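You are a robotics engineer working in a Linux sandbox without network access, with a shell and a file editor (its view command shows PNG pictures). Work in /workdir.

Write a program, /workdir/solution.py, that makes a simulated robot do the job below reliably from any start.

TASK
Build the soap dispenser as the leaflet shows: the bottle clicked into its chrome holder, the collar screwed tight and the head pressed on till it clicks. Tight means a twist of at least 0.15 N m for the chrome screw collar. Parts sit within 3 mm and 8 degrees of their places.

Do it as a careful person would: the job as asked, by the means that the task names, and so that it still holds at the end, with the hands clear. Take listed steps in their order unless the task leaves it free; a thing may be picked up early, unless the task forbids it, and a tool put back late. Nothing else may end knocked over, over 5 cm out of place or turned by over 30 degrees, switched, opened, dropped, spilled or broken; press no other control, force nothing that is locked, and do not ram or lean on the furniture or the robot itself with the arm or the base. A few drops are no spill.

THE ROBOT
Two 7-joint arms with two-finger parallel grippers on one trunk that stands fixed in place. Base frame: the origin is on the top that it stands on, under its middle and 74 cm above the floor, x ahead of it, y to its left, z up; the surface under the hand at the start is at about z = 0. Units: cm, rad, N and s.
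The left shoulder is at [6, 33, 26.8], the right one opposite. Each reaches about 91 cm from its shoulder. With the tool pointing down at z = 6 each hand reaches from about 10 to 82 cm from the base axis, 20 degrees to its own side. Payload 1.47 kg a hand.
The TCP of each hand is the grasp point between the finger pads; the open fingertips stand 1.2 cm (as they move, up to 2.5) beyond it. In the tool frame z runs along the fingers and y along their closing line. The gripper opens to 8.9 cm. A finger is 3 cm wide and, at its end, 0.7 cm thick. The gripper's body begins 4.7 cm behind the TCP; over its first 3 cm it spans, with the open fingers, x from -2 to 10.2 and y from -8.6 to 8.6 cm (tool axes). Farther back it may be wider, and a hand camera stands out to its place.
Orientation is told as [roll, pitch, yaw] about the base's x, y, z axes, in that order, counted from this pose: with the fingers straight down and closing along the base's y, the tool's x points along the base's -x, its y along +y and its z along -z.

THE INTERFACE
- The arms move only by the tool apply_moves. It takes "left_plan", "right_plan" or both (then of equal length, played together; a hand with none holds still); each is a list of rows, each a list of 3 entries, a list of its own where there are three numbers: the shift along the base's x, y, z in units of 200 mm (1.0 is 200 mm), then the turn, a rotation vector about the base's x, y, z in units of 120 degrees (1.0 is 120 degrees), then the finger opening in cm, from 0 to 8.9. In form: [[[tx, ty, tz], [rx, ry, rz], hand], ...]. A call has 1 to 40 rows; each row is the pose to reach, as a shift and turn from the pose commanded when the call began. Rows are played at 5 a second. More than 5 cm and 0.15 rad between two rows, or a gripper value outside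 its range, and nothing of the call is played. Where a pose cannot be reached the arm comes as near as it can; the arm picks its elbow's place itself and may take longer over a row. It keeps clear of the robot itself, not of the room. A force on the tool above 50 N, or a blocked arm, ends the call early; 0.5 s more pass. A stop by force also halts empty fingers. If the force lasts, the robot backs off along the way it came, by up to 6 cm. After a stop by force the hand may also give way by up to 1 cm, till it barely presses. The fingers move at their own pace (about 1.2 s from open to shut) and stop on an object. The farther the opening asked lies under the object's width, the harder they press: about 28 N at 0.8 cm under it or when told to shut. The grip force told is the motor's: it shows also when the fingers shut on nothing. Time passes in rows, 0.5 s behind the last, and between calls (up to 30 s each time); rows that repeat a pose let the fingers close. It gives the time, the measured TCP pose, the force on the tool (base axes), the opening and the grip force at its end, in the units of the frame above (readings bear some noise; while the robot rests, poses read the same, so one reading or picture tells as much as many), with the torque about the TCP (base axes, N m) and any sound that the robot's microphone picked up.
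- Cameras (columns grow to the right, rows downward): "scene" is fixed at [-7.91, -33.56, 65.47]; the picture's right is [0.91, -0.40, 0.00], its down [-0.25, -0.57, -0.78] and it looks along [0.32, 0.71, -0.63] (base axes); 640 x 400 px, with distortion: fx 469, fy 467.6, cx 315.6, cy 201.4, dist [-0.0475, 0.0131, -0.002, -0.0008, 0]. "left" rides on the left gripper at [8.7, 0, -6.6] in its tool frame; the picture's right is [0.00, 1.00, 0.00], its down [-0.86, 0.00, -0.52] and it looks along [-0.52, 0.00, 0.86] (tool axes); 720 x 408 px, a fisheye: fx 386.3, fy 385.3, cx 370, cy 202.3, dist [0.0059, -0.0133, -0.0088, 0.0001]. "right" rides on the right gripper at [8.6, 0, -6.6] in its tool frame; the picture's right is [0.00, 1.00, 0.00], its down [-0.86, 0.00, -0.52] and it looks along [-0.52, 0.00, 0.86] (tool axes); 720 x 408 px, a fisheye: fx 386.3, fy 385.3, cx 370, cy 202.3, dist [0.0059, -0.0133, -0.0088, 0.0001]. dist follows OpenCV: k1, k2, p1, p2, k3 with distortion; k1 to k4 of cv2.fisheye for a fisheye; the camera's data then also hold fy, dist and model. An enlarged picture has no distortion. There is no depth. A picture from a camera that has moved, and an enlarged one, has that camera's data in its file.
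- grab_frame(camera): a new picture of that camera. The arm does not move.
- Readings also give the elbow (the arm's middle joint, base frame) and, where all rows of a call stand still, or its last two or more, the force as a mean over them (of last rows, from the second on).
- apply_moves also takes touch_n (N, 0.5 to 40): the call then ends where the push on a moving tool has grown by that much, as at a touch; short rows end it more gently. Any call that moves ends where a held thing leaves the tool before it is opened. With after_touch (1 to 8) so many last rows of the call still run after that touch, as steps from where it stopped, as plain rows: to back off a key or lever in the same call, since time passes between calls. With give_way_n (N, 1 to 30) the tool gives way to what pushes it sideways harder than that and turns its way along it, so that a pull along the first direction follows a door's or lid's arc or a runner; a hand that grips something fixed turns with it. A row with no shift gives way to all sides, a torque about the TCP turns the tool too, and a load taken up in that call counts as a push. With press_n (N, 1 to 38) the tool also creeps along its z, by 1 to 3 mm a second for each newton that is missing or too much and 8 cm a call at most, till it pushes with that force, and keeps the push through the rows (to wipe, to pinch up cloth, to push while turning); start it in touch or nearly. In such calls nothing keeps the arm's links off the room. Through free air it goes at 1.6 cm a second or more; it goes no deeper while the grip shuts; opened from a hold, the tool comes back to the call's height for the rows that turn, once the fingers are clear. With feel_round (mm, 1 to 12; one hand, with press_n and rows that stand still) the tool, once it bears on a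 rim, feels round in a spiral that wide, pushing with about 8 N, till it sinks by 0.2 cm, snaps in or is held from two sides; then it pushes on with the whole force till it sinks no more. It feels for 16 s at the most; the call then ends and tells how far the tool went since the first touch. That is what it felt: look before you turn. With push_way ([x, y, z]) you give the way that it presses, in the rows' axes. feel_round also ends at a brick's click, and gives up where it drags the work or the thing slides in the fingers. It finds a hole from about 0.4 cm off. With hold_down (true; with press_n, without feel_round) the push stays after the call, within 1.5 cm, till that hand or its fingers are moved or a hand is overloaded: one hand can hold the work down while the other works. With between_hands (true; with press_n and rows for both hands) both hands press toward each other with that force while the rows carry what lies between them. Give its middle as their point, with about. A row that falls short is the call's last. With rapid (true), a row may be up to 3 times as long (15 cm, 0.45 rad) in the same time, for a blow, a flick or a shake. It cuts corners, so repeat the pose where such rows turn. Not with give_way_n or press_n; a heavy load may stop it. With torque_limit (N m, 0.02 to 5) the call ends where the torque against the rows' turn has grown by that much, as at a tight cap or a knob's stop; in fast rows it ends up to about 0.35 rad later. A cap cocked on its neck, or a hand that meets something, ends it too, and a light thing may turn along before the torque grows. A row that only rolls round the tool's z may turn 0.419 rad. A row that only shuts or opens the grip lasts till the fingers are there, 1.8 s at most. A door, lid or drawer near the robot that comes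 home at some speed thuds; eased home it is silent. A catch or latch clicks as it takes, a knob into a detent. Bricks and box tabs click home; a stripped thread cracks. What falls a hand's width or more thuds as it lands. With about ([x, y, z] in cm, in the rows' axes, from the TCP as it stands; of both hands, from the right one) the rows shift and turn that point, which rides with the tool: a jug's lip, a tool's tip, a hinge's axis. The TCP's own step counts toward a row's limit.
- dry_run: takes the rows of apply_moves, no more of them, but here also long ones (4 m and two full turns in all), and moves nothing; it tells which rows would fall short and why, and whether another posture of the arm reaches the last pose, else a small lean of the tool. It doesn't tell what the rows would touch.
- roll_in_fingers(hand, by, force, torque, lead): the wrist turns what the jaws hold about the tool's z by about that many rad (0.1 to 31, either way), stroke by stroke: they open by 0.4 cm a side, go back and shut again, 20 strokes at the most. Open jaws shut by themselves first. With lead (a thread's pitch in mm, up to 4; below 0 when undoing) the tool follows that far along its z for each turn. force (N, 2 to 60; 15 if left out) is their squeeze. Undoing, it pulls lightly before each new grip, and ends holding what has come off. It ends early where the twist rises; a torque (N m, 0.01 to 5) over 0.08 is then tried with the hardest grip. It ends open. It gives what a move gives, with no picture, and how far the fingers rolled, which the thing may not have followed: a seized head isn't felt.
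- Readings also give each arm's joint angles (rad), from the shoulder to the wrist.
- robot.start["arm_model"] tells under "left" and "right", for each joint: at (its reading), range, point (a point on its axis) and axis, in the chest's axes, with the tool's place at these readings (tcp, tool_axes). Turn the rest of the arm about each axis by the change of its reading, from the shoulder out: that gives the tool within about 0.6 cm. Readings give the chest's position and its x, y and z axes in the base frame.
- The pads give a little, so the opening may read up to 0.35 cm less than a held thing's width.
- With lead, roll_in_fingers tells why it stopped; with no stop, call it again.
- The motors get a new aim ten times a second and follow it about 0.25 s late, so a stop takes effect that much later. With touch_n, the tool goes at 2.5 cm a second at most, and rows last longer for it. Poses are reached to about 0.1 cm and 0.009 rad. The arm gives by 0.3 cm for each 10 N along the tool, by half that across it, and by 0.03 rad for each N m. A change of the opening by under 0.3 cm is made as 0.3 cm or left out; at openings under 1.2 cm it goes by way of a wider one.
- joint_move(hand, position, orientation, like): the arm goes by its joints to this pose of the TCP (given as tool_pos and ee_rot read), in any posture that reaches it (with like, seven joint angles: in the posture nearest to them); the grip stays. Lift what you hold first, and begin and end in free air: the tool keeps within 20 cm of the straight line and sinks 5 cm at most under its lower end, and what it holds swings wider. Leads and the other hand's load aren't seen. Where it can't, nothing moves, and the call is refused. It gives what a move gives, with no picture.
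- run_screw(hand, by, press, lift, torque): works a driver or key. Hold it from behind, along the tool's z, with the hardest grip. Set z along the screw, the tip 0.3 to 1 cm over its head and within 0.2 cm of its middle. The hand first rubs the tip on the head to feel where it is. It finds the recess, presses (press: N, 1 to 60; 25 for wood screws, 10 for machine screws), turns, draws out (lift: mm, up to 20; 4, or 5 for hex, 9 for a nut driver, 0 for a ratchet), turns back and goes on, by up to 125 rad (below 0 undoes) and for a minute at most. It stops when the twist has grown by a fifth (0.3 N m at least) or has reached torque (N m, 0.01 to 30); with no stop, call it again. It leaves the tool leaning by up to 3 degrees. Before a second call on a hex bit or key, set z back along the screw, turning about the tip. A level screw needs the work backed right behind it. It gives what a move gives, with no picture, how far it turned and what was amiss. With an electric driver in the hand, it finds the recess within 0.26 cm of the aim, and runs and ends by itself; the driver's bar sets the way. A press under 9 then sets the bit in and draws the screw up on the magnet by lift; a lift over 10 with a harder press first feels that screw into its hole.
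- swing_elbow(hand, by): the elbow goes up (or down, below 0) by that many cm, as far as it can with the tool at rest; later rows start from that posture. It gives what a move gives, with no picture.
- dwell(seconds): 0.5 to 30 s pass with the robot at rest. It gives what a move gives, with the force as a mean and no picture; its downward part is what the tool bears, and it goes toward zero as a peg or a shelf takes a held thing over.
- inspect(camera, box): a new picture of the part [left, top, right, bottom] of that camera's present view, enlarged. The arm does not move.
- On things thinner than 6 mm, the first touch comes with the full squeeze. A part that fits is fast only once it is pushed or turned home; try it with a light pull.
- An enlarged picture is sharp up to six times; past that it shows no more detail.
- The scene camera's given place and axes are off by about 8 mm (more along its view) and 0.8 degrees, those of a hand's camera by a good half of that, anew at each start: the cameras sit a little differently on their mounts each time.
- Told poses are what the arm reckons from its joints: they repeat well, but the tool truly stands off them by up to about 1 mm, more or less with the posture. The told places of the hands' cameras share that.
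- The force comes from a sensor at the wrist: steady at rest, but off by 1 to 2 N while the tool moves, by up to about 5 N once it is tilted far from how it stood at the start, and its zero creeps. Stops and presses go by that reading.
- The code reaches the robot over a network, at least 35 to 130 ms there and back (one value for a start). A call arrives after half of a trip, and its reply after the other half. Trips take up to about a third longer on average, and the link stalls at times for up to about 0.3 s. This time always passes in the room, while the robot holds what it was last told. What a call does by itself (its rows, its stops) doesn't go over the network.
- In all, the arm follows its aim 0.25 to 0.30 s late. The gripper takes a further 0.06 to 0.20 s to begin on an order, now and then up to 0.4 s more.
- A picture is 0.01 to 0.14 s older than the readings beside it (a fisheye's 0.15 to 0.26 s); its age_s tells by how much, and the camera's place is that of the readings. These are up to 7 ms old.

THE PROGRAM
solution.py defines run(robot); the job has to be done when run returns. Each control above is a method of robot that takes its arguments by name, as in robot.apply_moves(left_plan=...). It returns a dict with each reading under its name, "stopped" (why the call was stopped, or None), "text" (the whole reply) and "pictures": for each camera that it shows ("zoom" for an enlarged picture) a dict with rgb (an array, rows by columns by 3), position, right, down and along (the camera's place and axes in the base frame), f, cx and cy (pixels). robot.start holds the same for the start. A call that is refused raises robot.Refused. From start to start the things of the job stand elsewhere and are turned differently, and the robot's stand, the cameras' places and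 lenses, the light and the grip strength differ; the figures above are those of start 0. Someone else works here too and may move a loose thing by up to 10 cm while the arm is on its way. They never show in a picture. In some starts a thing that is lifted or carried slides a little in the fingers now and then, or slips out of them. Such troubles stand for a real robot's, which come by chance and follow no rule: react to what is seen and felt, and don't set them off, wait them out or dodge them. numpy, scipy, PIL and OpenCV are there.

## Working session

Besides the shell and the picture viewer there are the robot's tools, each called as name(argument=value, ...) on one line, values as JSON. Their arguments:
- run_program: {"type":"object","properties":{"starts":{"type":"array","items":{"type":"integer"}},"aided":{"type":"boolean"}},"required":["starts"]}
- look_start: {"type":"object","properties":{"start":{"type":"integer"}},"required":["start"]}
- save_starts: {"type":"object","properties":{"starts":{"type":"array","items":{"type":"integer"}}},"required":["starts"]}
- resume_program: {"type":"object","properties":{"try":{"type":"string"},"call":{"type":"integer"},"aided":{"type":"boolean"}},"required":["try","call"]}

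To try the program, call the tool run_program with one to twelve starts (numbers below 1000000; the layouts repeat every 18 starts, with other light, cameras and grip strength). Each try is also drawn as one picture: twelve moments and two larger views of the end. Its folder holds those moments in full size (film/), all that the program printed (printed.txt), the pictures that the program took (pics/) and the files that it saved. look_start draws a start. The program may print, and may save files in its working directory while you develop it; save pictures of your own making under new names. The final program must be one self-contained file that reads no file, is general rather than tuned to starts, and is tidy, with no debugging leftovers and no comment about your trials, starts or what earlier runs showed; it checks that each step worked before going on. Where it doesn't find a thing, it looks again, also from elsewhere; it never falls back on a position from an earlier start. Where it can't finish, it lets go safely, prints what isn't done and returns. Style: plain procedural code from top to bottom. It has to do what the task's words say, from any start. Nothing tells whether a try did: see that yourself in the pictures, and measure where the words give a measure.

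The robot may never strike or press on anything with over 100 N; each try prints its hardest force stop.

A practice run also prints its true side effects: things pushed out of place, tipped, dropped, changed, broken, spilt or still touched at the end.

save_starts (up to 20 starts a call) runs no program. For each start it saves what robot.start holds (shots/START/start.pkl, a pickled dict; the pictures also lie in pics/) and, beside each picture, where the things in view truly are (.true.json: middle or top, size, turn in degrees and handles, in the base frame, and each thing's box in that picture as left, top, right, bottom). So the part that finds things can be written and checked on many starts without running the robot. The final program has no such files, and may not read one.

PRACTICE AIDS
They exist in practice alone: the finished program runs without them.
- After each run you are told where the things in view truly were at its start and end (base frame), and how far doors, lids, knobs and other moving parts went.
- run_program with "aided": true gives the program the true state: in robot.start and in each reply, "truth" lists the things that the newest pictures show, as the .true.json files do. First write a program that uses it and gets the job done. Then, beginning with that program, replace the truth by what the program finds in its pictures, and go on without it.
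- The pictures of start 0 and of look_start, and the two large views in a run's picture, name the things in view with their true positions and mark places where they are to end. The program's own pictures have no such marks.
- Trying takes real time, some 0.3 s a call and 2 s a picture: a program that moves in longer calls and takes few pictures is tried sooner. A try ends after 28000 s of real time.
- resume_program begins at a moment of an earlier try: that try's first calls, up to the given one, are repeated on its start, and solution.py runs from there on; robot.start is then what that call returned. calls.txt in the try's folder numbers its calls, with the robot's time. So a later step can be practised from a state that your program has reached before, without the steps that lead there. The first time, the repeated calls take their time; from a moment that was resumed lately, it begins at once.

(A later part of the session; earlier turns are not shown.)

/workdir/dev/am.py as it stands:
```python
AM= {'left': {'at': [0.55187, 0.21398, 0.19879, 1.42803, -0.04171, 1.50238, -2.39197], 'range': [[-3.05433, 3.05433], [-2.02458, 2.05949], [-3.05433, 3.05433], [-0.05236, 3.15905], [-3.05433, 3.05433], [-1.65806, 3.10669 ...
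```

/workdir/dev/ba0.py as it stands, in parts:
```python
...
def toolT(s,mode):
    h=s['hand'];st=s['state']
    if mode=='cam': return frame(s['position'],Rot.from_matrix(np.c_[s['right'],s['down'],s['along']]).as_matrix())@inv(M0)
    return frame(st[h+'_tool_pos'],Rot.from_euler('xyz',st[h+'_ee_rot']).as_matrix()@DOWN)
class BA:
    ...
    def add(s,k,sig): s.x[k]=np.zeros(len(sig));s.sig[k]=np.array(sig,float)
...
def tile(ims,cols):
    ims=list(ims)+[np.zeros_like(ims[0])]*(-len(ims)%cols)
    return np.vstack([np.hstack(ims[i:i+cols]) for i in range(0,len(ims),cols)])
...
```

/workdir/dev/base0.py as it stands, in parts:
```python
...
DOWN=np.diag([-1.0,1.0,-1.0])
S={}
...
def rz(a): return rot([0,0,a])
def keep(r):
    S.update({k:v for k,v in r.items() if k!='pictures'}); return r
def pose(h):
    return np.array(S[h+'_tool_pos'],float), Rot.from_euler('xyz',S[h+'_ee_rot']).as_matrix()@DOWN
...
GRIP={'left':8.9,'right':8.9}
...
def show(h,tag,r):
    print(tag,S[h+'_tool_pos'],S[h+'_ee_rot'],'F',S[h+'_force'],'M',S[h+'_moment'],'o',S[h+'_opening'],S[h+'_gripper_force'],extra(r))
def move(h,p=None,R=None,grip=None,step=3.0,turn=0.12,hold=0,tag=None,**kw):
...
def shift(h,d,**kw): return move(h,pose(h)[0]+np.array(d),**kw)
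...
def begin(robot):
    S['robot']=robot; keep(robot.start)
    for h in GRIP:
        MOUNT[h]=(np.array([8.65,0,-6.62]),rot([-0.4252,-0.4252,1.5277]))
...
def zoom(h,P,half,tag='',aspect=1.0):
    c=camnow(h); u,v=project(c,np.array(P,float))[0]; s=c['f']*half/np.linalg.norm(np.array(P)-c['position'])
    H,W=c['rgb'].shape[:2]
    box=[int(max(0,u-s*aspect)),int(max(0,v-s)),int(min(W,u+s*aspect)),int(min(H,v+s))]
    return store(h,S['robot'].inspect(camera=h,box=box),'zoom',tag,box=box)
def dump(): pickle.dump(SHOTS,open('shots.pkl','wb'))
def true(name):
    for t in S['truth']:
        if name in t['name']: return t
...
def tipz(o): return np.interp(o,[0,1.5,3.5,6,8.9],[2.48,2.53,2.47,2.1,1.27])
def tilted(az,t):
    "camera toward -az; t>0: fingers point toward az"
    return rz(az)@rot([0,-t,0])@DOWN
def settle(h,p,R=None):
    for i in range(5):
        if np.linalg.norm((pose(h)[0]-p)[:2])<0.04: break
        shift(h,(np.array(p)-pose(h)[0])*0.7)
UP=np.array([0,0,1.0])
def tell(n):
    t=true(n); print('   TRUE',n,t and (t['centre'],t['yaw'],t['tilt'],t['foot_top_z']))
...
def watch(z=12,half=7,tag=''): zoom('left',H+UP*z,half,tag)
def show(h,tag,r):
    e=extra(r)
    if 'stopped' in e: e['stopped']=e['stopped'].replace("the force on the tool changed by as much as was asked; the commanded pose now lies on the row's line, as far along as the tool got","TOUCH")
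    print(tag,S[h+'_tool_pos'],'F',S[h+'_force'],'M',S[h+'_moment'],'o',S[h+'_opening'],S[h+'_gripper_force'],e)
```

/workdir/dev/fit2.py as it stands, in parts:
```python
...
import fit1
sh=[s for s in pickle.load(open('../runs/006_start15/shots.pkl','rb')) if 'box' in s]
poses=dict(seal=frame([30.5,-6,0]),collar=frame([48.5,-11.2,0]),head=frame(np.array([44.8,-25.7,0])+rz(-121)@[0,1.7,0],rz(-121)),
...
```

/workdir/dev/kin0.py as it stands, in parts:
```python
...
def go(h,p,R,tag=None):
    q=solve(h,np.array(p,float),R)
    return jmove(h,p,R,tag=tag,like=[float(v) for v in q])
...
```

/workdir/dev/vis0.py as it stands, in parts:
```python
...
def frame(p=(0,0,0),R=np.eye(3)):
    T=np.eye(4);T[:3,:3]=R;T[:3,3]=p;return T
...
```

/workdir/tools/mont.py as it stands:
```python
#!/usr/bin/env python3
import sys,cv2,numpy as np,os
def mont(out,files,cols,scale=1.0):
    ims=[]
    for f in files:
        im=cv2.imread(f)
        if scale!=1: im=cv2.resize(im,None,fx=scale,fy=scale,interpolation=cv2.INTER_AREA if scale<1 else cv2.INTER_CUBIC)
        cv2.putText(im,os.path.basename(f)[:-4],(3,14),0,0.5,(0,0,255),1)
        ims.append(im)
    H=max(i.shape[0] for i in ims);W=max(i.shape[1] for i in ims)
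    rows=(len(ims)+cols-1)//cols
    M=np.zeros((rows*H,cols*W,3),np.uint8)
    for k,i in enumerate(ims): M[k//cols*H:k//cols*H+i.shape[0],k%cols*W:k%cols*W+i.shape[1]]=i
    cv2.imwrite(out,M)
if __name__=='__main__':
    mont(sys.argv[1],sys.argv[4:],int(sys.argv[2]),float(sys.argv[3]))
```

resume_program(try="024_start15", call=255, aided=true)

```text
start 15: the program ran to its end; ended at 484 s after 32 calls; force stops 0; side effects: none; picture: runs/025_start15/film.png
truly, at the start (base frame, cm): blue neck seal middle [30.5, -6.0, 0.5], turned -176.0 degrees; white pump chamber middle [49.7, -42.4, 1.0], turned -34.0 degrees; steel valve ball middle [27.6, -33.7, 2.5], turned -84.0 degrees; steel pump spring middle [15.8, -31.1, 1.3], turned -63.0 degrees; green pump piston middle [32.5, -35.9, 4.2], turned -84.0 degrees; frosted square bottle middle [14.6, -10.1, 2.9], turned -178.0 degrees; chrome screw collar middle [48.5, -11.2, 1.7], turned -8.0 degrees; chrome pump head middle [44.8, -25.7, 1.4], turned -121.0 degrees; leaflet middle [64.0, -8.2, 13.3], turned -86.0 degrees; wash bag middle [48.4, -71.8, 6.3], turned 6.0 degrees; pump parts board middle [30.8, -40.3, 4.4], turned -84.0 degrees
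truly, at the end (base frame, cm): green pump piston middle [30.0, -19.0, 14.0], turned -83.0 degrees; frosted square bottle middle [30.0, -19.0, 6.2], turned 1.0 degrees; chrome screw collar middle [30.0, -19.0, 12.0], turned -20.0 degrees; chrome pump head middle [44.8, -25.7, 1.4], turned -121.0 degrees; pump parts board middle [30.7, -40.3, 4.4], turned -83.0 degrees; leaflet middle [64.0, -8.2, 13.3], turned -86.0 degrees
ght hand): the held thing left the tool; the commanded pose is now the measured one', 't': 450.5}
side [30.45, -19.87, 13.5] F [0.0, 0.4, 0.8] M [0.09, 0.11, 0.02] o 6.48 0.3 {'stopped': 'stopped in row 13 (right hand): TOUCH', 't': 456.6}
side [30.47, -19.89, 13.49] F [-1.2, 1.8, 0.8] M [0.12, 0.15, 0.04] o 6.52 1.7 {'t': 457.8}
   TRUE bottle ([30.0, -19.0, 6.2], 0.0, 0, [0.5, 11.9])
side [30.47, -19.89, 13.49] F [-1.3, 1.9, 0.7] M [0.11, 0.14, 0.03] o 6.52 1.5 {'t': 459.0}
   TRUE bottle ([30.0, -19.0, 6.2], 0.0, 0, [0.5, 11.9])
side [30.54, -20.05, 13.54] F [-0.3, 0.6, 0.7] M [0.06, 0.06, 0.01] o 6.48 0.6 {'t': 460.2, 'heard': 'pop'}
   TRUE bottle ([30.1, -19.1, 6.2], 0.0, 1, [0.5, 12.0])
side [30.61, -20.09, 13.56] F [-0.7, 1.1, 1.5] M [0.09, 0.07, 0.01] o 6.52 1.3 {'t': 461.4}
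   TRUE bottle ([30.1, -19.1, 6.3], 0.0, 1, [0.5, 12.0])
side [30.6, -20.09, 13.55] F [-0.5, 1.2, 1.4] M [0.08, 0.07, 0.01] o 6.48 1.1 {'t': 462.5}
   TRUE bottle ([30.1, -19.1, 6.3], 0.0, 1, [0.5, 12.0])
side [30.62, -20.23, 13.55] F [0.3, 0.4, 0.3] M [0.04, 0.06, 0.0] o 6.48 0.1 {'t': 463.7}
   TRUE bottle ([30.1, -19.2, 6.4], 2.0, 2, [0.5, 12.2])
side [30.7, -20.28, 13.54] F [0.5, 0.5, 0.8] M [0.06, 0.1, -0.01] o 6.48 0.0 {'t': 464.9}
   TRUE bottle ([30.2, -19.2, 6.4], 1.0, 3, [0.5, 12.3])
side [30.69, -20.28, 13.53] F [0.5, 0.5, 0.8] M [0.06, 0.08, -0.01] o 6.48 0.1 {'t': 466.1}
   TRUE bottle ([30.2, -19.2, 6.4], 1.0, 3, [0.5, 12.3])
back [30.04, -19.08, 13.51] F [0.5, 0.0, 0.3] M [0.05, 0.07, 0.0] o 6.48 0.0 {'t': 466.9}
   TRUE bottle ([30.0, -19.0, 6.3], 1.0, 0, [0.6, 12.0])
touch [30.07, -18.99, 15.43] F [0.4, 0.0, 1.0] M [0.02, 0.07, 0.0] o 2.56 0.0 {'stopped': 'stopped in row 18 (right hand): TOUCH', 't': 473.6}
press 5 [30.11, -18.96, 15.42] F [-0.2, -0.4, 4.8] M [0.01, 0.11, -0.01] o 2.56 0.2 {'t': 475.6}
press 10 [30.17, -18.94, 15.42] F [-1.2, -0.9, 8.9] M [-0.02, 0.18, 0.0] o 2.56 0.2 {'t': 477.6}
press 15 [30.25, -18.84, 15.39] F [-0.8, -1.3, 15.6] M [-0.1, 0.28, 0.0] o 2.6 1.4 {'t': 479.6}
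press 20 [30.25, -18.86, 15.28] F [-3.0, -1.8, 20.3] M [-0.06, 0.24, 0.01] o 2.64 1.6 {'t': 481.6, 'heard': 'snap'}
press 30 [30.31, -18.76, 15.26] F [-7.8, -3.9, 29.9] M [-0.14, 0.37, 0.01] o 2.36 3.3 {'t': 483.6}
   TRUE bottle ([30.0, -19.0, 6.2], 1.0, 0, [0.5, 11.9])
up [29.94, -18.99, 15.79] F [0.2, 0.0, 0.2] M [0.03, 0.02, 0.0] o 2.6 0.0 {'stopped': 'stopped in row 1 (right hand): the held thing left the tool; the commanded pose is now the measured one', 't': 484.4}
```

```bash
cd /workdir; cat runs/025_start15/printed.txt | cut -c1-220 | head -14
```

```text
touch [30.07, -19.0, 15.3] F [-0.2, -0.4, 1.0] M [0.03, 0.03, 0.02] o 2.64 0.1 {'stopped': 'stopped in row 20 (right hand): TOUCH', 't': 438.2}
press 5 [30.1, -18.99, 15.29] F [-0.4, 0.8, 4.3] M [0.04, 0.06, 0.0] o 2.64 0.0 {'t': 440.1}
press 10 [30.15, -18.95, 15.3] F [-0.8, -1.6, 10.3] M [-0.05, 0.05, 0.01] o 2.64 0.3 {'t': 442.1}
press 15 [30.21, -18.92, 15.28] F [-2.3, -1.9, 14.2] M [-0.08, 0.09, 0.0] o 2.68 0.9 {'t': 444.1}
press 20 [30.21, -18.89, 15.16] F [-6.7, -3.8, 22.7] M [-0.11, 0.31, -0.05] o 3.15 4.7 {'t': 446.7, 'heard': 'snap'}
press 30 [30.25, -18.86, 15.24] F [-8.9, -4.5, 32.6] M [-0.21, 0.48, -0.01] o 2.56 6.1 {'t': 449.5}
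   TRUE bottle ([30.0, -19.0, 6.2], 0.0, 0, [0.5, 11.9])
up [29.99, -19.06, 15.69] F [0.7, 0.0, 0.2] M [0.03, 0.1, 0.0] o 2.56 0.1 {'stopped': 'stopped in row 1 (right hand): the held thing left the tool; the commanded pose is now the measured one', 't': 450.5}
side [30.45, -19.87, 13.5] F [0.0, 0.4, 0.8] M [0.09, 0.11, 0.02] o 6.48 0.3 {'stopped': 'stopped in row 13 (right hand): TOUCH', 't': 456.6}
side [30.47, -19.89, 13.49] F [-1.2, 1.8, 0.8] M [0.12, 0.15, 0.04] o 6.52 1.7 {'t': 457.8}
   TRUE bottle ([30.0, -19.0, 6.2], 0.0, 0, [0.5, 11.9])
side [30.47, -19.89, 13.49] F [-1.3, 1.9, 0.7] M [0.11, 0.14, 0.03] o 6.52 1.5 {'t': 459.0}
   TRUE bottle ([30.0, -19.0, 6.2], 0.0, 0, [0.5, 11.9])
side [30.54, -20.05, 13.54] F [-0.3, 0.6, 0.7] M [0.06, 0.06, 0.01] o 6.48 0.6 {'t': 460.2, 'heard': 'pop'}
```

```bash
cd /workdir; tail -1 runs/025_start15/calls.txt; cat > dev/e9.py <<'EOF'
def run(robot):
    begin(robot); h='right'; keep(robot.dwell(seconds=0.5)); GRIP[h]=2.6
    if 'arm_model' not in S: S['arm_model']=AM
    shift(h,UP*10)
    yaw=np.radians(-121); c=np.array([44.8,-25.7,0])+rz(yaw)@[0,1.7,0]
    R=tilted(yaw-np.pi/2,0); g=c+UP*(2.5+2.0)
    go(h,[*g[:2],26],R); move(h,grip=5); move(h,g,tag='at'); zoom(h,c+UP*1.5,4); move(h,grip=2.3,tag='grip'); p=pose(h)[0]-c; Rh=pose(h)[1]; shift(h,UP*22); tell('head'); zoom(h,c+UP*23.5,4)
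    Z=rz(np.radians(-90)-yaw); R=Z@Rh; p=Z@p; p-=R[:,1]*(p@R[:,1])
    g=H+UP*17.8+p; move(h,g+UP*3,R); move(h,g); settle(h,g); tell('head'); tell('piston'); zoom(h,H+UP*18,4); watch(18,4)
    shift(h,-UP*3,step=0.1,touch_n=2,tag='touch'); tell('head');tell('piston'); watch(18,4)
    move(h,grip=4.2,tag='open'); tell('head'); watch(18,4)
    shift(h,UP*2); move(h,grip=0.0,hold=3)
    shift(h,-UP*3,step=0.1,touch_n=2,tag='touch'); tell('head')
    for f in (5,10,15,20,25,30,37):
        move(h,hold=6,press_n=f,give_way_n=1,tag='press %d'%f); tell('head');
    tell('piston'); tell('bottle'); watch(16,6)
    move(h,hold=10,press_n=2,give_way_n=1,tag='ease')
    shift(h,UP*4,tag='up'); watch(16,6); tell('head'); tell('piston'); tell('bottle')
    dump()
EOF
cat dev/base0.py dev/am.py dev/kin0.py dev/e9.py > solution.py
```

```text
287 484.4 s apply_moves
```

resume_program(try="025_start15", call=287, aided=true)

```text
start 15: the program ran to its end; ended at 529 s after 33 calls; force stops 0; side effects: none; picture: runs/026_start15/film.png
truly, at the start (base frame, cm): blue neck seal middle [30.5, -6.0, 0.5], turned -176.0 degrees; white pump chamber middle [49.7, -42.4, 1.0], turned -34.0 degrees; steel valve ball middle [27.6, -33.7, 2.5], turned -84.0 degrees; steel pump spring middle [15.8, -31.1, 1.3], turned -63.0 degrees; green pump piston middle [32.5, -35.9, 4.2], turned -84.0 degrees; frosted square bottle middle [14.6, -10.1, 2.9], turned -178.0 degrees; chrome screw collar middle [48.5, -11.2, 1.7], turned -8.0 degrees; chrome pump head middle [44.8, -25.7, 1.4], turned -121.0 degrees; leaflet middle [64.0, -8.2, 13.3], turned -86.0 degrees; wash bag middle [48.4, -71.8, 6.3], turned 6.0 degrees; pump parts board middle [30.8, -40.3,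 4.4], turned -84.0 degrees
truly, at the end (base frame, cm): green pump piston middle [30.0, -19.0, 14.0], turned -83.0 degrees; frosted square bottle middle [29.9, -19.0, 6.2], turned 1.0 degrees; chrome screw collar middle [29.9, -19.0, 12.0], turned -20.0 degrees; chrome pump head middle [28.3, -19.0, 17.8], turned -90.0 degrees; pump parts board middle [30.7, -40.3, 4.4], turned -83.0 degrees; leaflet middle [64.0, -8.2, 13.3], turned -86.0 degrees
0.0 {'t': 492.1}
grip [46.27, -26.52, 4.5] F [0.2, 0.1, 0.5] M [0.0, 0.03, -0.01] o 3.08 27.5 {'t': 494.2}
   TRUE head ([44.8, -25.7, 23.5], -121.0, 0, [22.1, 24.9])
   TRUE head ([28.3, -19.0, 19.3], -90.0, 0, [17.9, 20.7])
   TRUE piston ([30.0, -19.0, 14.0], -83.0, 0, [10.6, 17.4])
touch [30.02, -18.98, 21.63] F [1.1, 0.3, -0.4] M [0.05, 0.06, -0.01] o 3.08 27.3 {'stopped': 'stopped in row 9 (right hand): TOUCH', 't': 503.2}
   TRUE head ([28.4, -19.0, 18.6], -90.0, 0, [17.2, 20.0])
   TRUE piston ([30.0, -19.0, 14.0], -83.0, 0, [10.6, 17.4])
open [30.02, -18.98, 21.63] F [0.7, -0.2, 0.4] M [0.06, 0.09, -0.01] o 4.16 0.2 {'t': 504.4}
   TRUE head ([28.4, -19.0, 18.6], -90.0, 0, [17.2, 20.0])
touch [30.04, -18.96, 22.43] F [0.5, 0.1, 0.6] M [0.03, 0.07, 0.0] o 0.0 22.8 {'stopped': 'stopped in row 14 (right hand): TOUCH', 't': 510.9}
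   TRUE head ([28.4, -19.0, 18.6], -90.0, 0, [17.2, 20.0])
press 5 [30.09, -18.96, 22.37] F [-0.1, 0.1, 6.0] M [0.06, 0.1, 0.0] o 0.0 22.3 {'t': 512.9}
   TRUE head ([28.4, -18.9, 18.6], -90.0, 1, [17.1, 20.0])
press 10 [30.06, -18.96, 22.2] F [0.6, -0.3, 7.6] M [-0.01, 0.05, 0.0] o 0.0 22.2 {'t': 514.9}
   TRUE head ([28.4, -19.0, 18.4], -90.0, 2, [16.9, 19.8])
press 15 [30.11, -18.84, 22.0] F [-0.8, -0.3, 14.5] M [-0.01, 0.08, 0.0] o 0.0 22.0 {'t': 516.9}
   TRUE head ([28.5, -18.9, 18.2], -90.0, 5, [16.7, 19.7])
press 20 [30.16, -18.88, 21.5] F [-1.1, -0.5, 19.0] M [0.04, 0.11, 0.0] o 0.0 22.0 {'t': 518.9, 'heard': 'snap'}
   TRUE head ([28.5, -18.9, 17.7], -90.0, 3, [16.2, 19.2])
press 25 [30.07, -18.84, 21.47] F [-0.6, -0.5, 25.7] M [0.02, 0.06, 0.01] o 0.0 21.9 {'t': 520.9}
   TRUE head ([28.4, -18.9, 17.7], -90.0, 3, [16.2, 19.2])
press 30 [30.08, -18.8, 21.46] F [-0.9, -0.6, 30.7] M [0.01, 0.05, 0.0] o 0.0 21.9 {'t': 522.8}
   TRUE head ([28.5, -18.8, 17.7], -90.0, 3, [16.2, 19.2])
press 37 [30.02, -18.75, 21.45] F [-0.4, -0.8, 36.9] M [0.04, 0.04, 0.0] o 0.0 21.9 {'t': 524.8}
   TRUE head ([28.4, -18.8, 17.6], -90.0, 4, [16.1, 19.2])
   TRUE piston ([30.1, -18.9, 14.0], -82.0, 2, [10.5, 17.4])
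   TRUE bottle ([30.0, -19.0, 6.2], 1.0, 0, [0.5, 11.9])
ease [29.51, -19.18, 21.66] F [0.6, 0.1, 2.0] M [0.05, -0.02, 0.0] o 0.0 22.7 {'t': 527.7, 'heard': 'pop'}
up [29.46, -19.19, 25.64] F [0.6, -0.2, 0.4] M [0.06, 0.07, 0.0] o 0.0 22.9 {'t': 528.7}
   TRUE head ([28.3, -19.0, 17.8], -90.0, 2, [16.3, 19.3])
   TRUE piston ([30.0, -19.0, 14.0], -83.0, 0, [10.6, 17.4])
   TRUE bottle ([29.9, -19.0, 6.2], 1.0, 0, [0.5, 11.9])
```

```bash
cd /workdir; cat runs/026_start15/printed.txt | cut -c1-220 | head -12; python tools/mont.py pics/m.png 5 0.42 runs/026_start15/pics/*.png
```

```text
at [46.26, -26.52, 4.42] F [0.4, -0.5, 0.3] M [0.1, 0.04, 0.0] o 5.0 0.0 {'t': 492.1}
grip [46.27, -26.52, 4.5] F [0.2, 0.1, 0.5] M [0.0, 0.03, -0.01] o 3.08 27.5 {'t': 494.2}
   TRUE head ([44.8, -25.7, 23.5], -121.0, 0, [22.1, 24.9])
   TRUE head ([28.3, -19.0, 19.3], -90.0, 0, [17.9, 20.7])
   TRUE piston ([30.0, -19.0, 14.0], -83.0, 0, [10.6, 17.4])
touch [30.02, -18.98, 21.63] F [1.1, 0.3, -0.4] M [0.05, 0.06, -0.01] o 3.08 27.3 {'stopped': 'stopped in row 9 (right hand): TOUCH', 't': 503.2}
   TRUE head ([28.4, -19.0, 18.6], -90.0, 0, [17.2, 20.0])
   TRUE piston ([30.0, -19.0, 14.0], -83.0, 0, [10.6, 17.4])
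open [30.02, -18.98, 21.63] F [0.7, -0.2, 0.4] M [0.06, 0.09, -0.01] o 4.16 0.2 {'t': 504.4}
   TRUE head ([28.4, -19.0, 18.6], -90.0, 0, [17.2, 20.0])
touch [30.04, -18.96, 22.43] F [0.5, 0.1, 0.6] M [0.03, 0.07, 0.0] o 0.0 22.8 {'stopped': 'stopped in row 14 (right hand): TOUCH', 't': 510.9}
   TRUE head ([28.4, -19.0, 18.6], -90.0, 0, [17.2, 20.0])
```

View /workdir/pics/m.png

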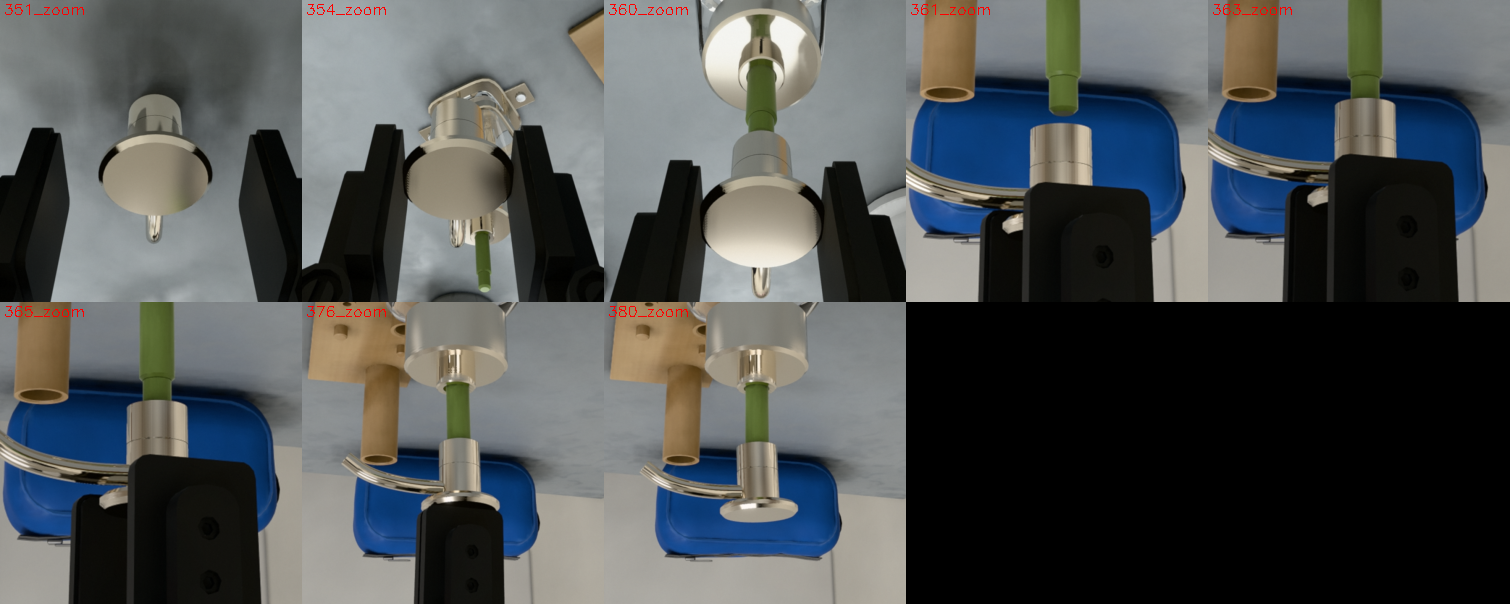

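```bash
cd /workdir; cat > dev/e9.py <<'EOF'
def run(robot):
    begin(robot); h='right'; keep(robot.dwell(seconds=0.5)); GRIP[h]=3.7
    if 'arm_model' not in S: S['arm_model']=AM
    move(h,grip=5.4,tag='open'); tell('collar')
    az0=np.arctan2(14,24)+np.pi
    p=H+UP*(11+tipz(4.5)+0.8); move(h,p,tilted(az0+np.pi/2,0)); settle(h,p)
    def roll(a,n,dz=0,**kw):
        rows=[[[0,0,dz*(i+1)/n/20],[0,0,a*(i+1)/n/np.radians(120)],GRIP[h]] for i in range(n)]
        r=keep(robot.apply_moves(right_plan=rows,**kw)); show(h,'roll',r); print('    ',S['right_ee_rot'],S['right_joint angles']); return r
    for i in range(6):
        move(h,grip=3.7,tag='grip')
        r=roll(-np.pi,16,press_n=4,give_way_n=1,torque_limit=0.1); tell('collar')
        if r['stopped']: break
        move(h,grip=5.4,tag='open')
        roll(np.pi,10)
    for i in range(8):
        roll(-0.02,1); tell('collar')
        if abs(S['right_moment'][2])>0.3: break
    tell('bottle')
    move(h,grip=5.4,tag='open'); tell('collar');tell('bottle')
EOF
cat dev/base0.py dev/am.py dev/kin0.py dev/e9.py > solution.py
```

```text
(no output)
```

resume_program(try="023_start15", call=233, aided=true)

```text
start 15: the program ran to its end; ended at 350 s after 34 calls; force stops 0; side effects: none; picture: runs/027_start15/film.png
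truly, at the start (base frame, cm): blue neck seal middle [30.5, -6.0, 0.5], turned -176.0 degrees; white pump chamber middle [49.7, -42.4, 1.0], turned -34.0 degrees; steel valve ball middle [27.6, -33.7, 2.5], turned -84.0 degrees; steel pump spring middle [15.8, -31.1, 1.3], turned -63.0 degrees; green pump piston middle [32.5, -35.9, 4.2], turned -84.0 degrees; frosted square bottle middle [14.6, -10.1, 2.9], turned -178.0 degrees; chrome screw collar middle [48.5, -11.2, 1.7], turned -8.0 degrees; chrome pump head middle [44.8, -25.7, 1.4], turned -121.0 degrees; leaflet middle [64.0, -8.2, 13.3], turned -86.0 degrees; wash bag middle [48.4, -71.8, 6.3], turned 6.0 degrees; pump parts board middle [30.8, -40.3, 4.4], turned -84.0 degrees
truly, at the end (base frame, cm): blue neck seal middle [30.1, -19.0, 11.7], turned 179.0 degrees; green pump piston middle [30.0, -19.0, 14.0], turned -88.0 degrees; frosted square bottle middle [30.0, -19.0, 6.2], turned -4.0 degrees; chrome screw collar middle [30.0, -19.0, 12.0], turned -21.0 degrees; chrome pump head middle [44.8, -25.7, 1.4], turned -121.0 degrees; pump parts board middle [30.7, -40.3, 4.4], turned -83.0 degrees; leaflet middle [64.0, -8.2, 13.3], turned -86.0 degrees
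 F [0.3, -0.1, 0.5] M [0.05, 0.04, 0.01] o 5.43 0.2 {'t': 340.9}
     [0.002, -0.008, -1.042] [0.632, -0.546, -0.103, 2.834, -0.082, 0.85, -1.501]
grip [29.96, -18.93, 13.15] F [-2.5, 1.9, 1.1] M [0.06, 0.07, 0.0] o 4.52 22.9 {'t': 342.5}
roll [29.97, -18.93, 13.11] F [0.0, 0.1, 0.7] M [0.13, 0.0, -0.03] o 4.52 22.0 {'stopped': 'stopped in row 3 (right hand): the torque grew by the amount asked; the commanded pose is now the measured one', 't': 343.5}
     [0.0, -0.009, -1.18] [0.606, -0.543, -0.075, 2.834, -0.063, 0.852, -1.379]
   TRUE collar ([30.0, -19.0, 12.0], -13.0, 0, [10.3, 13.7])
roll [29.97, -18.93, 13.11] F [0.0, -0.5, 0.5] M [0.07, 0.0, 0.08] o 4.52 27.3 {'t': 344.3}
     [0.0, -0.009, -1.195] [0.602, -0.543, -0.072, 2.834, -0.059, 0.852, -1.365]
   TRUE collar ([30.0, -19.0, 12.0], -14.0, 0, [10.3, 13.7])
roll [29.97, -18.93, 13.11] F [0.0, -0.2, 0.3] M [0.03, -0.02, 0.1] o 4.52 27.4 {'t': 345.1}
     [0.0, -0.009, -1.213] [0.599, -0.543, -0.068, 2.834, -0.058, 0.852, -1.349]
   TRUE collar ([30.0, -19.0, 12.0], -15.0, 0, [10.3, 13.7])
roll [29.97, -18.93, 13.11] F [-0.1, 0.2, 0.4] M [0.0, -0.04, 0.14] o 4.52 27.5 {'t': 345.8}
     [0.0, -0.009, -1.234] [0.595, -0.543, -0.063, 2.834, -0.054, 0.852, -1.332]
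   TRUE collar ([30.0, -19.0, 12.0], -16.0, 0, [10.3, 13.7])
roll [29.97, -18.93, 13.11] F [-0.2, -0.1, 0.4] M [0.02, 0.0, 0.16] o 4.52 27.4 {'t': 346.6}
     [0.0, -0.009, -1.253] [0.592, -0.541, -0.059, 2.834, -0.052, 0.852, -1.314]
   TRUE collar ([30.0, -19.0, 12.0], -18.0, 0, [10.3, 13.7])
roll [29.97, -18.93, 13.11] F [0.1, 0.0, 0.3] M [0.03, 0.0, 0.22] o 4.52 27.6 {'t': 347.4}
     [0.0, -0.009, -1.274] [0.588, -0.541, -0.056, 2.834, -0.049, 0.85, -1.295]
   TRUE collar ([30.0, -19.0, 12.0], -19.0, 0, [10.3, 13.7])
roll [29.97, -18.93, 13.11] F [0.1, -0.2, 0.1] M [0.04, 0.0, 0.25] o 4.52 27.1 {'t': 348.2}
     [0.0, -0.009, -1.29] [0.585, -0.541, -0.052, 2.833, -0.047, 0.852, -1.281]
   TRUE collar ([30.0, -19.0, 12.0], -20.0, 0, [10.3, 13.7])
roll [29.97, -18.93, 13.11] F [0.4, -0.1, 0.4] M [0.01, 0.0, 0.31] o 4.52 27.5 {'t': 349.0}
     [0.0, -0.009, -1.307] [0.581, -0.541, -0.049, 2.833, -0.044, 0.852, -1.265]
   TRUE collar ([30.0, -19.0, 12.0], -21.0, 0, [10.3, 13.7])
   TRUE bottle ([30.0, -19.0, 6.2], -4.0, 0, [0.5, 11.9])
open [29.97, -18.93, 13.1] F [0.0, 0.2, 0.3] M [0.0, 0.0, 0.02] o 5.43 0.1 {'t': 350.2}
   TRUE collar ([30.0, -19.0, 12.0], -21.0, 0, [10.3, 13.7])
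   TRUE bottle ([30.0, -19.0, 6.2], -4.0, 0, [0.5, 11.9])
```

```bash
cd /workdir; cat runs/027_start15/printed.txt | cut -c1-260 | head -24
```

```text
open [30.09, -18.74, 15.18] F [0.2, -0.6, 0.3] M [0.11, 0.02, 0.02] o 5.4 0.2 {'t': 296.4}
   TRUE collar ([30.1, -18.9, 12.7], -9.0, 0, [11.0, 14.4])
grip [30.12, -18.99, 14.17] F [-0.6, -1.1, 3.2] M [0.1, 0.06, 0.03] o 4.52 27.5 {'t': 305.5}
roll [30.0, -18.93, 14.01] F [-0.7, -0.4, 3.8] M [0.06, 0.03, 0.04] o 4.52 27.8 {'t': 309.3, 'heard': 'pop'}
     [-0.002, -0.005, 2.096] [-0.056, -0.665, 0.6, 2.803, 0.447, 0.962, 1.216]
   TRUE collar ([30.0, -19.0, 12.5], 171.0, 0, [10.8, 14.2])
open [29.95, -18.99, 13.82] F [0.0, -0.3, 0.6] M [0.06, 0.0, 0.01] o 5.43 0.0 {'t': 310.3, 'heard': 'snap'}
roll [29.96, -18.97, 13.84] F [0.1, -0.3, 0.4] M [0.06, 0.02, 0.0] o 5.43 0.1 {'t': 312.9}
     [0.002, -0.004, -1.04] [0.574, -0.564, -0.045, 2.826, -0.037, 0.878, -1.543]
grip [30.0, -18.95, 13.86] F [1.8, 0.8, 0.6] M [0.09, -0.01, 0.04] o 4.52 22.6 {'t': 314.0}
roll [30.04, -18.96, 13.69] F [-0.7, -0.3, 3.7] M [0.04, -0.01, 0.04] o 4.52 22.6 {'t': 317.8}
     [0.002, -0.005, 2.096] [-0.021, -0.641, 0.567, 2.806, 0.415, 0.941, 1.243]
   TRUE collar ([30.0, -19.0, 12.3], -9.0, 0, [10.6, 14.0])
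open [30.07, -18.92, 13.65] F [0.5, -0.2, 0.1] M [0.05, 0.08, 0.01] o 5.43 0.1 {'t': 319.0}
roll [30.03, -18.95, 13.6] F [0.2, 0.0, 0.5] M [0.03, 0.01, 0.01] o 5.43 0.0 {'t': 321.7}
     [0.005, -0.005, -1.04] [0.6, -0.56, -0.073, 2.831, -0.058, 0.864, -1.525]
grip [30.03, -18.95, 13.6] F [0.2, -0.2, 0.8] M [0.03, 0.07, 0.01] o 4.52 22.6 {'t': 323.3}
roll [30.02, -18.97, 13.44] F [0.3, -0.7, 3.6] M [0.06, 0.06, 0.03] o 4.52 21.9 {'t': 327.1}
     [0.005, -0.004, 2.096] [0.003, -0.623, 0.546, 2.81, 0.394, 0.925, 1.26]
   TRUE collar ([30.0, -19.0, 12.1], 171.0, 0, [10.4, 13.8])
open [29.92, -18.94, 13.31] F [0.2, -0.4, 0.6] M [0.09, 0.03, 0.01] o 5.43 0.2 {'t': 328.3}
roll [29.91, -18.94, 13.31] F [0.1, -0.2, 0.5] M [0.06, 0.01, 0.01] o 5.43 0.0 {'t': 330.8}
     [0.007, -0.007, -1.037] [0.621, -0.559, -0.091, 2.84, -0.073, 0.853, -1.513]
grip [29.92, -18.93, 13.33] F [0.8, 0.3, 1.0] M [0.06, 0.01, 0.0] o 4.52 22.1 {'t': 332.2, 'heard': 'pop'}
```

```bash
cd /workdir; cat runs/027_start15/printed.txt | cut -c1-260 | sed -n 24,32p; grep -h heard runs/*/printed.txt | cut -c1-200
```

```text
grip [29.92, -18.93, 13.33] F [0.8, 0.3, 1.0] M [0.06, 0.01, 0.0] o 4.52 22.1 {'t': 332.2, 'heard': 'pop'}
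roll [30.04, -19.02, 13.19] F [-1.3, -2.0, 1.3] M [-0.02, 0.07, 0.03] o 4.52 27.5 {'t': 337.0}
     [0.009, 0.0, 2.101] [0.019, -0.606, 0.532, 2.812, 0.374, 0.913, 1.272]
   TRUE collar ([30.0, -19.0, 12.0], -10.0, 0, [10.3, 13.7])
open [30.04, -19.03, 13.19] F [-0.3, -0.2, 0.4] M [0.07, -0.04, 0.01] o 5.43 0.1 {'t': 338.2, 'heard': 'snap'}
roll [30.0, -18.91, 13.15] F [0.3, -0.1, 0.5] M [0.05, 0.04, 0.01] o 5.43 0.2 {'t': 340.9}
     [0.002, -0.008, -1.042] [0.632, -0.546, -0.103, 2.834, -0.082, 0.85, -1.501]
grip [29.96, -18.93, 13.15] F [-2.5, 1.9, 1.1] M [0.06, 0.07, 0.0] o 4.52 22.9 {'t': 342.5}
roll [29.97, -18.93, 13.11] F [0.0, 0.1, 0.7] M [0.13, 0.0, -0.03] o 4.52 22.0 {'stopped': 'stopped in row 3 (right hand): the torque grew by the amount asked; the commanded pose is now the measured one', 't': 343.5}
press 20 [30.04, -18.98, 14.42] [0.0, 0.0, 0.499] F [-7.6, -4.4, 20.8] M [-0.07, 0.17, 0.0] o 2.43 2.2 {'t': 52.2, 'heard': 'snap'}
feel [29.99, -18.78, 14.22] F [0.3, -1.3, 0.6] M [-0.02, 0.04, 0.02] o 3.72 17.3 {'stopped': 'stopped in row 4 (right hand): it sank and bears again, or is held from two sides; the commanded pose is n
grip [30.03, -18.8, 14.2] F [1.1, -3.2, 0.8] M [-0.25, -0.1, -0.01] o 4.52 27.3 {'t': 299.0, 'heard': 'pop'}
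roll [29.94, -18.95, 14.04] F [0.4, -0.5, 0.3] M [0.09, 0.05, 0.01] o 6.73 0.0 {'t': 309.2, 'heard': 'snap', 'fingers rolled': 3.002, 'strokes': 2}
heard: snap
roll [29.97, -18.96, 13.95] F [0.5, -0.9, 0.7] M [0.01, -0.03, 0.0] o 4.56 27.1 {'stopped': 'it has come off its thread and is still held', 't': 323.1, 'heard': 'pop', 'fingers rolled': 1.78, 'strokes
press 20 [30.21, -18.89, 15.16] F [-6.7, -3.8, 22.7] M [-0.11, 0.31, -0.05] o 3.15 4.7 {'t': 446.7, 'heard': 'snap'}
side [30.54, -20.05, 13.54] F [-0.3, 0.6, 0.7] M [0.06, 0.06, 0.01] o 6.48 0.6 {'t': 460.2, 'heard': 'pop'}
press 20 [30.25, -18.86, 15.28] F [-3.0, -1.8, 20.3] M [-0.06, 0.24, 0.01] o 2.64 1.6 {'t': 481.6, 'heard': 'snap'}
press 20 [30.16, -18.88, 21.5] F [-1.1, -0.5, 19.0] M [0.04, 0.11, 0.0] o 0.0 22.0 {'t': 518.9, 'heard': 'snap'}
ease [29.51, -19.18, 21.66] F [0.6, 0.1, 2.0] M [0.05, -0.02, 0.0] o 0.0 22.7 {'t': 527.7, 'heard': 'pop'}
roll [30.0, -18.93, 14.01] F [-0.7, -0.4, 3.8] M [0.06, 0.03, 0.04] o 4.52 27.8 {'t': 309.3, 'heard': 'pop'}
open [29.95, -18.99, 13.82] F [0.0, -0.3, 0.6] M [0.06, 0.0, 0.01] o 5.43 0.0 {'t': 310.3, 'heard': 'snap'}
grip [29.92, -18.93, 13.33] F [0.8, 0.3, 1.0] M [0.06, 0.01, 0.0] o 4.52 22.1 {'t': 332.2, 'heard': 'pop'}
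open [30.04, -19.03, 13.19] F [-0.3, -0.2, 0.4] M [0.07, -0.04, 0.01] o 5.43 0.1 {'t': 338.2, 'heard': 'snap'}
```

```bash
cd /workdir; cat > /tmp/t.py <<'EOF'
import pickle,numpy as np
for r in ('004_start7','006_start15'):
    S=pickle.load(open(f'runs/{r}/shots.pkl','rb'))
    print(r,[(i,s['hand'][0],s['tag']) for i,s in enumerate(S)])
EOF
python /tmp/t.py; cat dev/fit3.py; python - <<'EOF'
import json,glob
Z={}
for f in glob.glob(f'/workdir/shots/*/pics/*.true.json'):
    d=json.load(open(f))
    for t in (d if isinstance(d,list) else d['things']): Z.setdefault(t['name'],set()).add(tuple(t['size']))
print(Z)
EOF
```

```text
004_start7 [(0, 'l', 'holder'), (1, 'l', 'holder'), (2, 'l', 'holder'), (3, 'l', 'holder'), (4, 'l', 'seal'), (5, 'l', 'seal'), (6, 'l', 'seal'), (7, 'l', 'seal'), (8, 'l', 'bottle'), (9, 'l', 'bottle'), (10, 'l', 'bottle'), (11, 'l', 'bottle'), (12, 'l', 'collar'), (13, 'l', 'collar'), (14, 'l', 'collar'), (15, 'l', 'collar'), (16, 'l', 'head'), (17, 'l', 'head'), (18, 'l', 'head'), (19, 'l', 'head'), (20, 'r', 'holder'), (21, 'r', 'holder'), (22, 'r', 'holder'), (23, 'r', 'holder'), (24, 'r', 'chamber'), (25, 'r', 'chamber'), (26, 'r', 'chamber'), (27, 'r', 'chamber'), (28, 'r', 'ball'), (29, 'r', 'ball'), (30, 'r', 'ball'), (31, 'r', 'piston'), (32, 'r', 'piston'), (33, 'r', 'piston'), (34, 'r', 'piston'), (35, 'r', 'spring'), (36, 'r', 'spring'), (37, 'r', 'spring'), (38, 'r', 'spring'), (39, 'r', 'fingers'), (40, 'r', 'fingers'), (41, 'r', 'fingers')]
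006_start15 [(0, 'l', 'fingers'), (1, 'l', 'fingers'), (2, 'l', 'fingers'), (3, 'l', 'fingers'), (4, 'l', 'fingers'), (5, 'l', 'seal'), (6, 'l', 'seal'), (7, 'l', 'seal'), (8, 'l', 'seal'), (9, 'l', 'seal'), (10, 'l', 'seal'), (11, 'l', 'seal'), (12, 'l', 'holder'), (13, 'l', 'holder'), (14, 'l', 'holder'), (15, 'l', 'bottle'), (16, 'l', 'bottle'), (17, 'l', 'collar'), (18, 'l', 'collar'), (19, 'l', 'collar'), (20, 'r', 'fingers'), (21, 'r', 'fingers'), (22, 'r', 'fingers'), (23, 'r', 'fingers'), (24, 'r', 'fingers'), (25, 'r', 'seal'), (26, 'r', 'seal'), (27, 'r', 'seal'), (28, 'r', 'seal'), (29, 'r', 'seal'), (30, 'r', 'seal'), (31, 'r', 'holder'), (32, 'r', 'holder'), (33, 'r', 'holder'), (34, 'r', 'head'), (35, 'r', 'head'), (36, 'r', 'head'), (37, 'r', 'head'), (38, 'r', 'chamber'), (39, 'r', 'chamber'), (40, 'r', 'chamber'), (41, 'r', 'chamber'), (42, 'r', 'ball'), (43, 'r', 'ball'), (44, 'r', 'ball'), (45, 'r', 'ball'), (46, 'r', 'piston'), (47, 'r', 'piston'), (48, 'r', 'piston'), (49, 'r', 'piston'), (50, 'r', 'board'), (51, 'r', 'board'), (52, 'r', 'board'), (53, 'r', 'board'), (54, 'r', 'spring'), (55, 'r', 'spring'), (56, 'r', 'spring'), (57, 'r', 'small'), (58, 'r', 'small'), (59, 'r', 'small'), (60, 'r', 'small'), (61, 'r', 'small'), (62, 'r', 'small'), (63, 'r', 'small'), (64, 'r', 'small'), (65, 'r', 'small'), (66, 'r', 'small'), (67, 'r', 'top'), (68, 'r', 'top'), (69, 'r', 'top'), (70, 'r', 'top'), (71, 'r', 'stand'), (72, 'r', 'hand'), (73, 'r', 'hand'), (74, 'r', 'hand')]
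from ba0 import *
from fit2 import sh,poses
poses['holder']=frame([30,-19.0,0],rz(-90))
B=BA([(s,s['tag'],s['tag']) for s in sh if s['tag'] in poses]+[(s,'fingers%.2f'%s['state'][s['hand']+'_opening'],'@') for s in sh if s['tag']=='fingers']+[(s,n,n) for s in sh if s['tag']=='fingers' and s['state'][s['hand']+'_opening']>8 for n in ('seal','collar')]+[(s,n,n) for s in sh if s['tag']=='top' and s['f']>300 for n in ('seal','head','holder')]+[(s,'seal','seal') for s in sh if s['tag']=='small'],poses,sys.argv[1])
poses['@']=np.eye(4)
allobs=B.obs;small=[o for o in allobs if o[0]['tag']=='small'];fing=[o for o in allobs if o[2]=='@']
allobs=[o for o in allobs if o[0]['tag']!='small' and o[2]!='@']
for o in fing: B.par[o[1]]=dict(PAR['fingers'])
B.obs=[o for o in allobs if o[1] in('seal',)]
for n in poses:
    if n!='@': B.add(('p',n),[.15,.15,.1,1e-5,1e-5,.05])
for r in (.8,.8,.5,.5,.3,.3,.2,.2,.1,.1,.05,.05): B.step(r)
B.obs=allobs
B.sig[('p','holder')]=np.array([.05,.05,.03,1e-5,1e-5,.1])
for r in (.5,.5,.5,.3,.3,.3,.2,.2,.1,.1): B.step(r)
for n in poses:
    if n!='@': B.add(('g',n),[.001 if (n,k) in(('seal','R'),('chamber','Rf'),('ball','R')) else .15 for k in PAR[n]])
for r in (.1,.1,.1,.1,.07,.07,.07,.07,.05,.05,.05,.05,.03,.03): B.step(r)
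B.obs=allobs+fing
for o in fing: B.add(('g',o[1]),[.1,.03,.03,.003,.03,.15,.05,.05,.05,.2])
for r in (.15,.15,.1,.1,.07,.07,.05,.05,.03,.03): B.step(r)
B.report()
print('jitter',np.std([v for k,v in B.x.items() if k[0]=='j'],0))
sel=[[o for o in allobs if o[1]=="holder"][k] for k in (1,5)]
cv2.imwrite('/tmp/a.png',tile([B.draw(o,760) for o in sel],2))
{'blue neck seal': {(3.8, 3.8, 0.9)}, 'white pump chamber': {(3.4, 3.2, 11.0)}, 'steel valve ball': {(1.1, 1.1, 1.1)}, 'steel pump spring': {(1.6, 1.6, 2.6)}, 'green pump piston': {(1.6, 1.6, 6.8)}, 'frosted square bottle': {(5.8, 5.8, 11.4)}, 'chrome screw collar': {(4.6, 4.6, 3.4)}, 'chrome pump head': {(3.1, 6.5, 2.8)}, 'leaflet': {(42.0, 19.3, 26.5)}, 'pump parts board': {(19.0, 9.0, 8.8)}, 'wash bag': {(23.2, 9.8, 12.6)}}
```

```bash
cd /workdir; cat > /tmp/t.py <<'EOF'
import sys; sys.path.insert(0,'dev')
from ba0 import *
S=pickle.load(open(f'runs/006_start15/shots.pkl','rb'))
ims=[]
for s in S[72:75]:
    st=s['state'];T=frame(st['left_tool_pos'],Rot.from_euler('xyz',st['left_ee_rot']).as_matrix()@DOWN)
    C=frame(s['position'],np.c_[s['right'],s['down'],s['along']]);c=(inv(T)@C)[:3,3];print(c,st['left_opening'])
    im=s['rgb'][:,:,::-1].copy();im=(255*(im/255.)**.6).astype(np.uint8)
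    ax=1 if abs(c[0])>abs(c[1]) else 0
    for a in range(-12,13,2):
        for z in range(-28,5,2):
            P=np.zeros(3);P[ax]=a;P[2]=z
            u=pix(s,put(inv(C)@T,P));cv2.circle(im,tuple(u.astype(int)),2 if a%10==0 and z%10==0 else 1,(0,255,0) if a%10==0 and z%10==0 else (0,0,255),-1)
    ims.append(im)
cv2.imwrite('pics/m.png',cv2.resize(tile(ims+[S[71]['rgb'][:,:,::-1]],2),None,fx=.9,fy=.9,interpolation=cv2.INTER_AREA))
EOF
python /tmp/t.py
```

```text
[ -0.0761 -49.9333 -10.3598] 8.87
[-49.9894   0.2141 -10.04  ] 8.87
[-49.9894   0.2141 -10.04  ] 2.03
```

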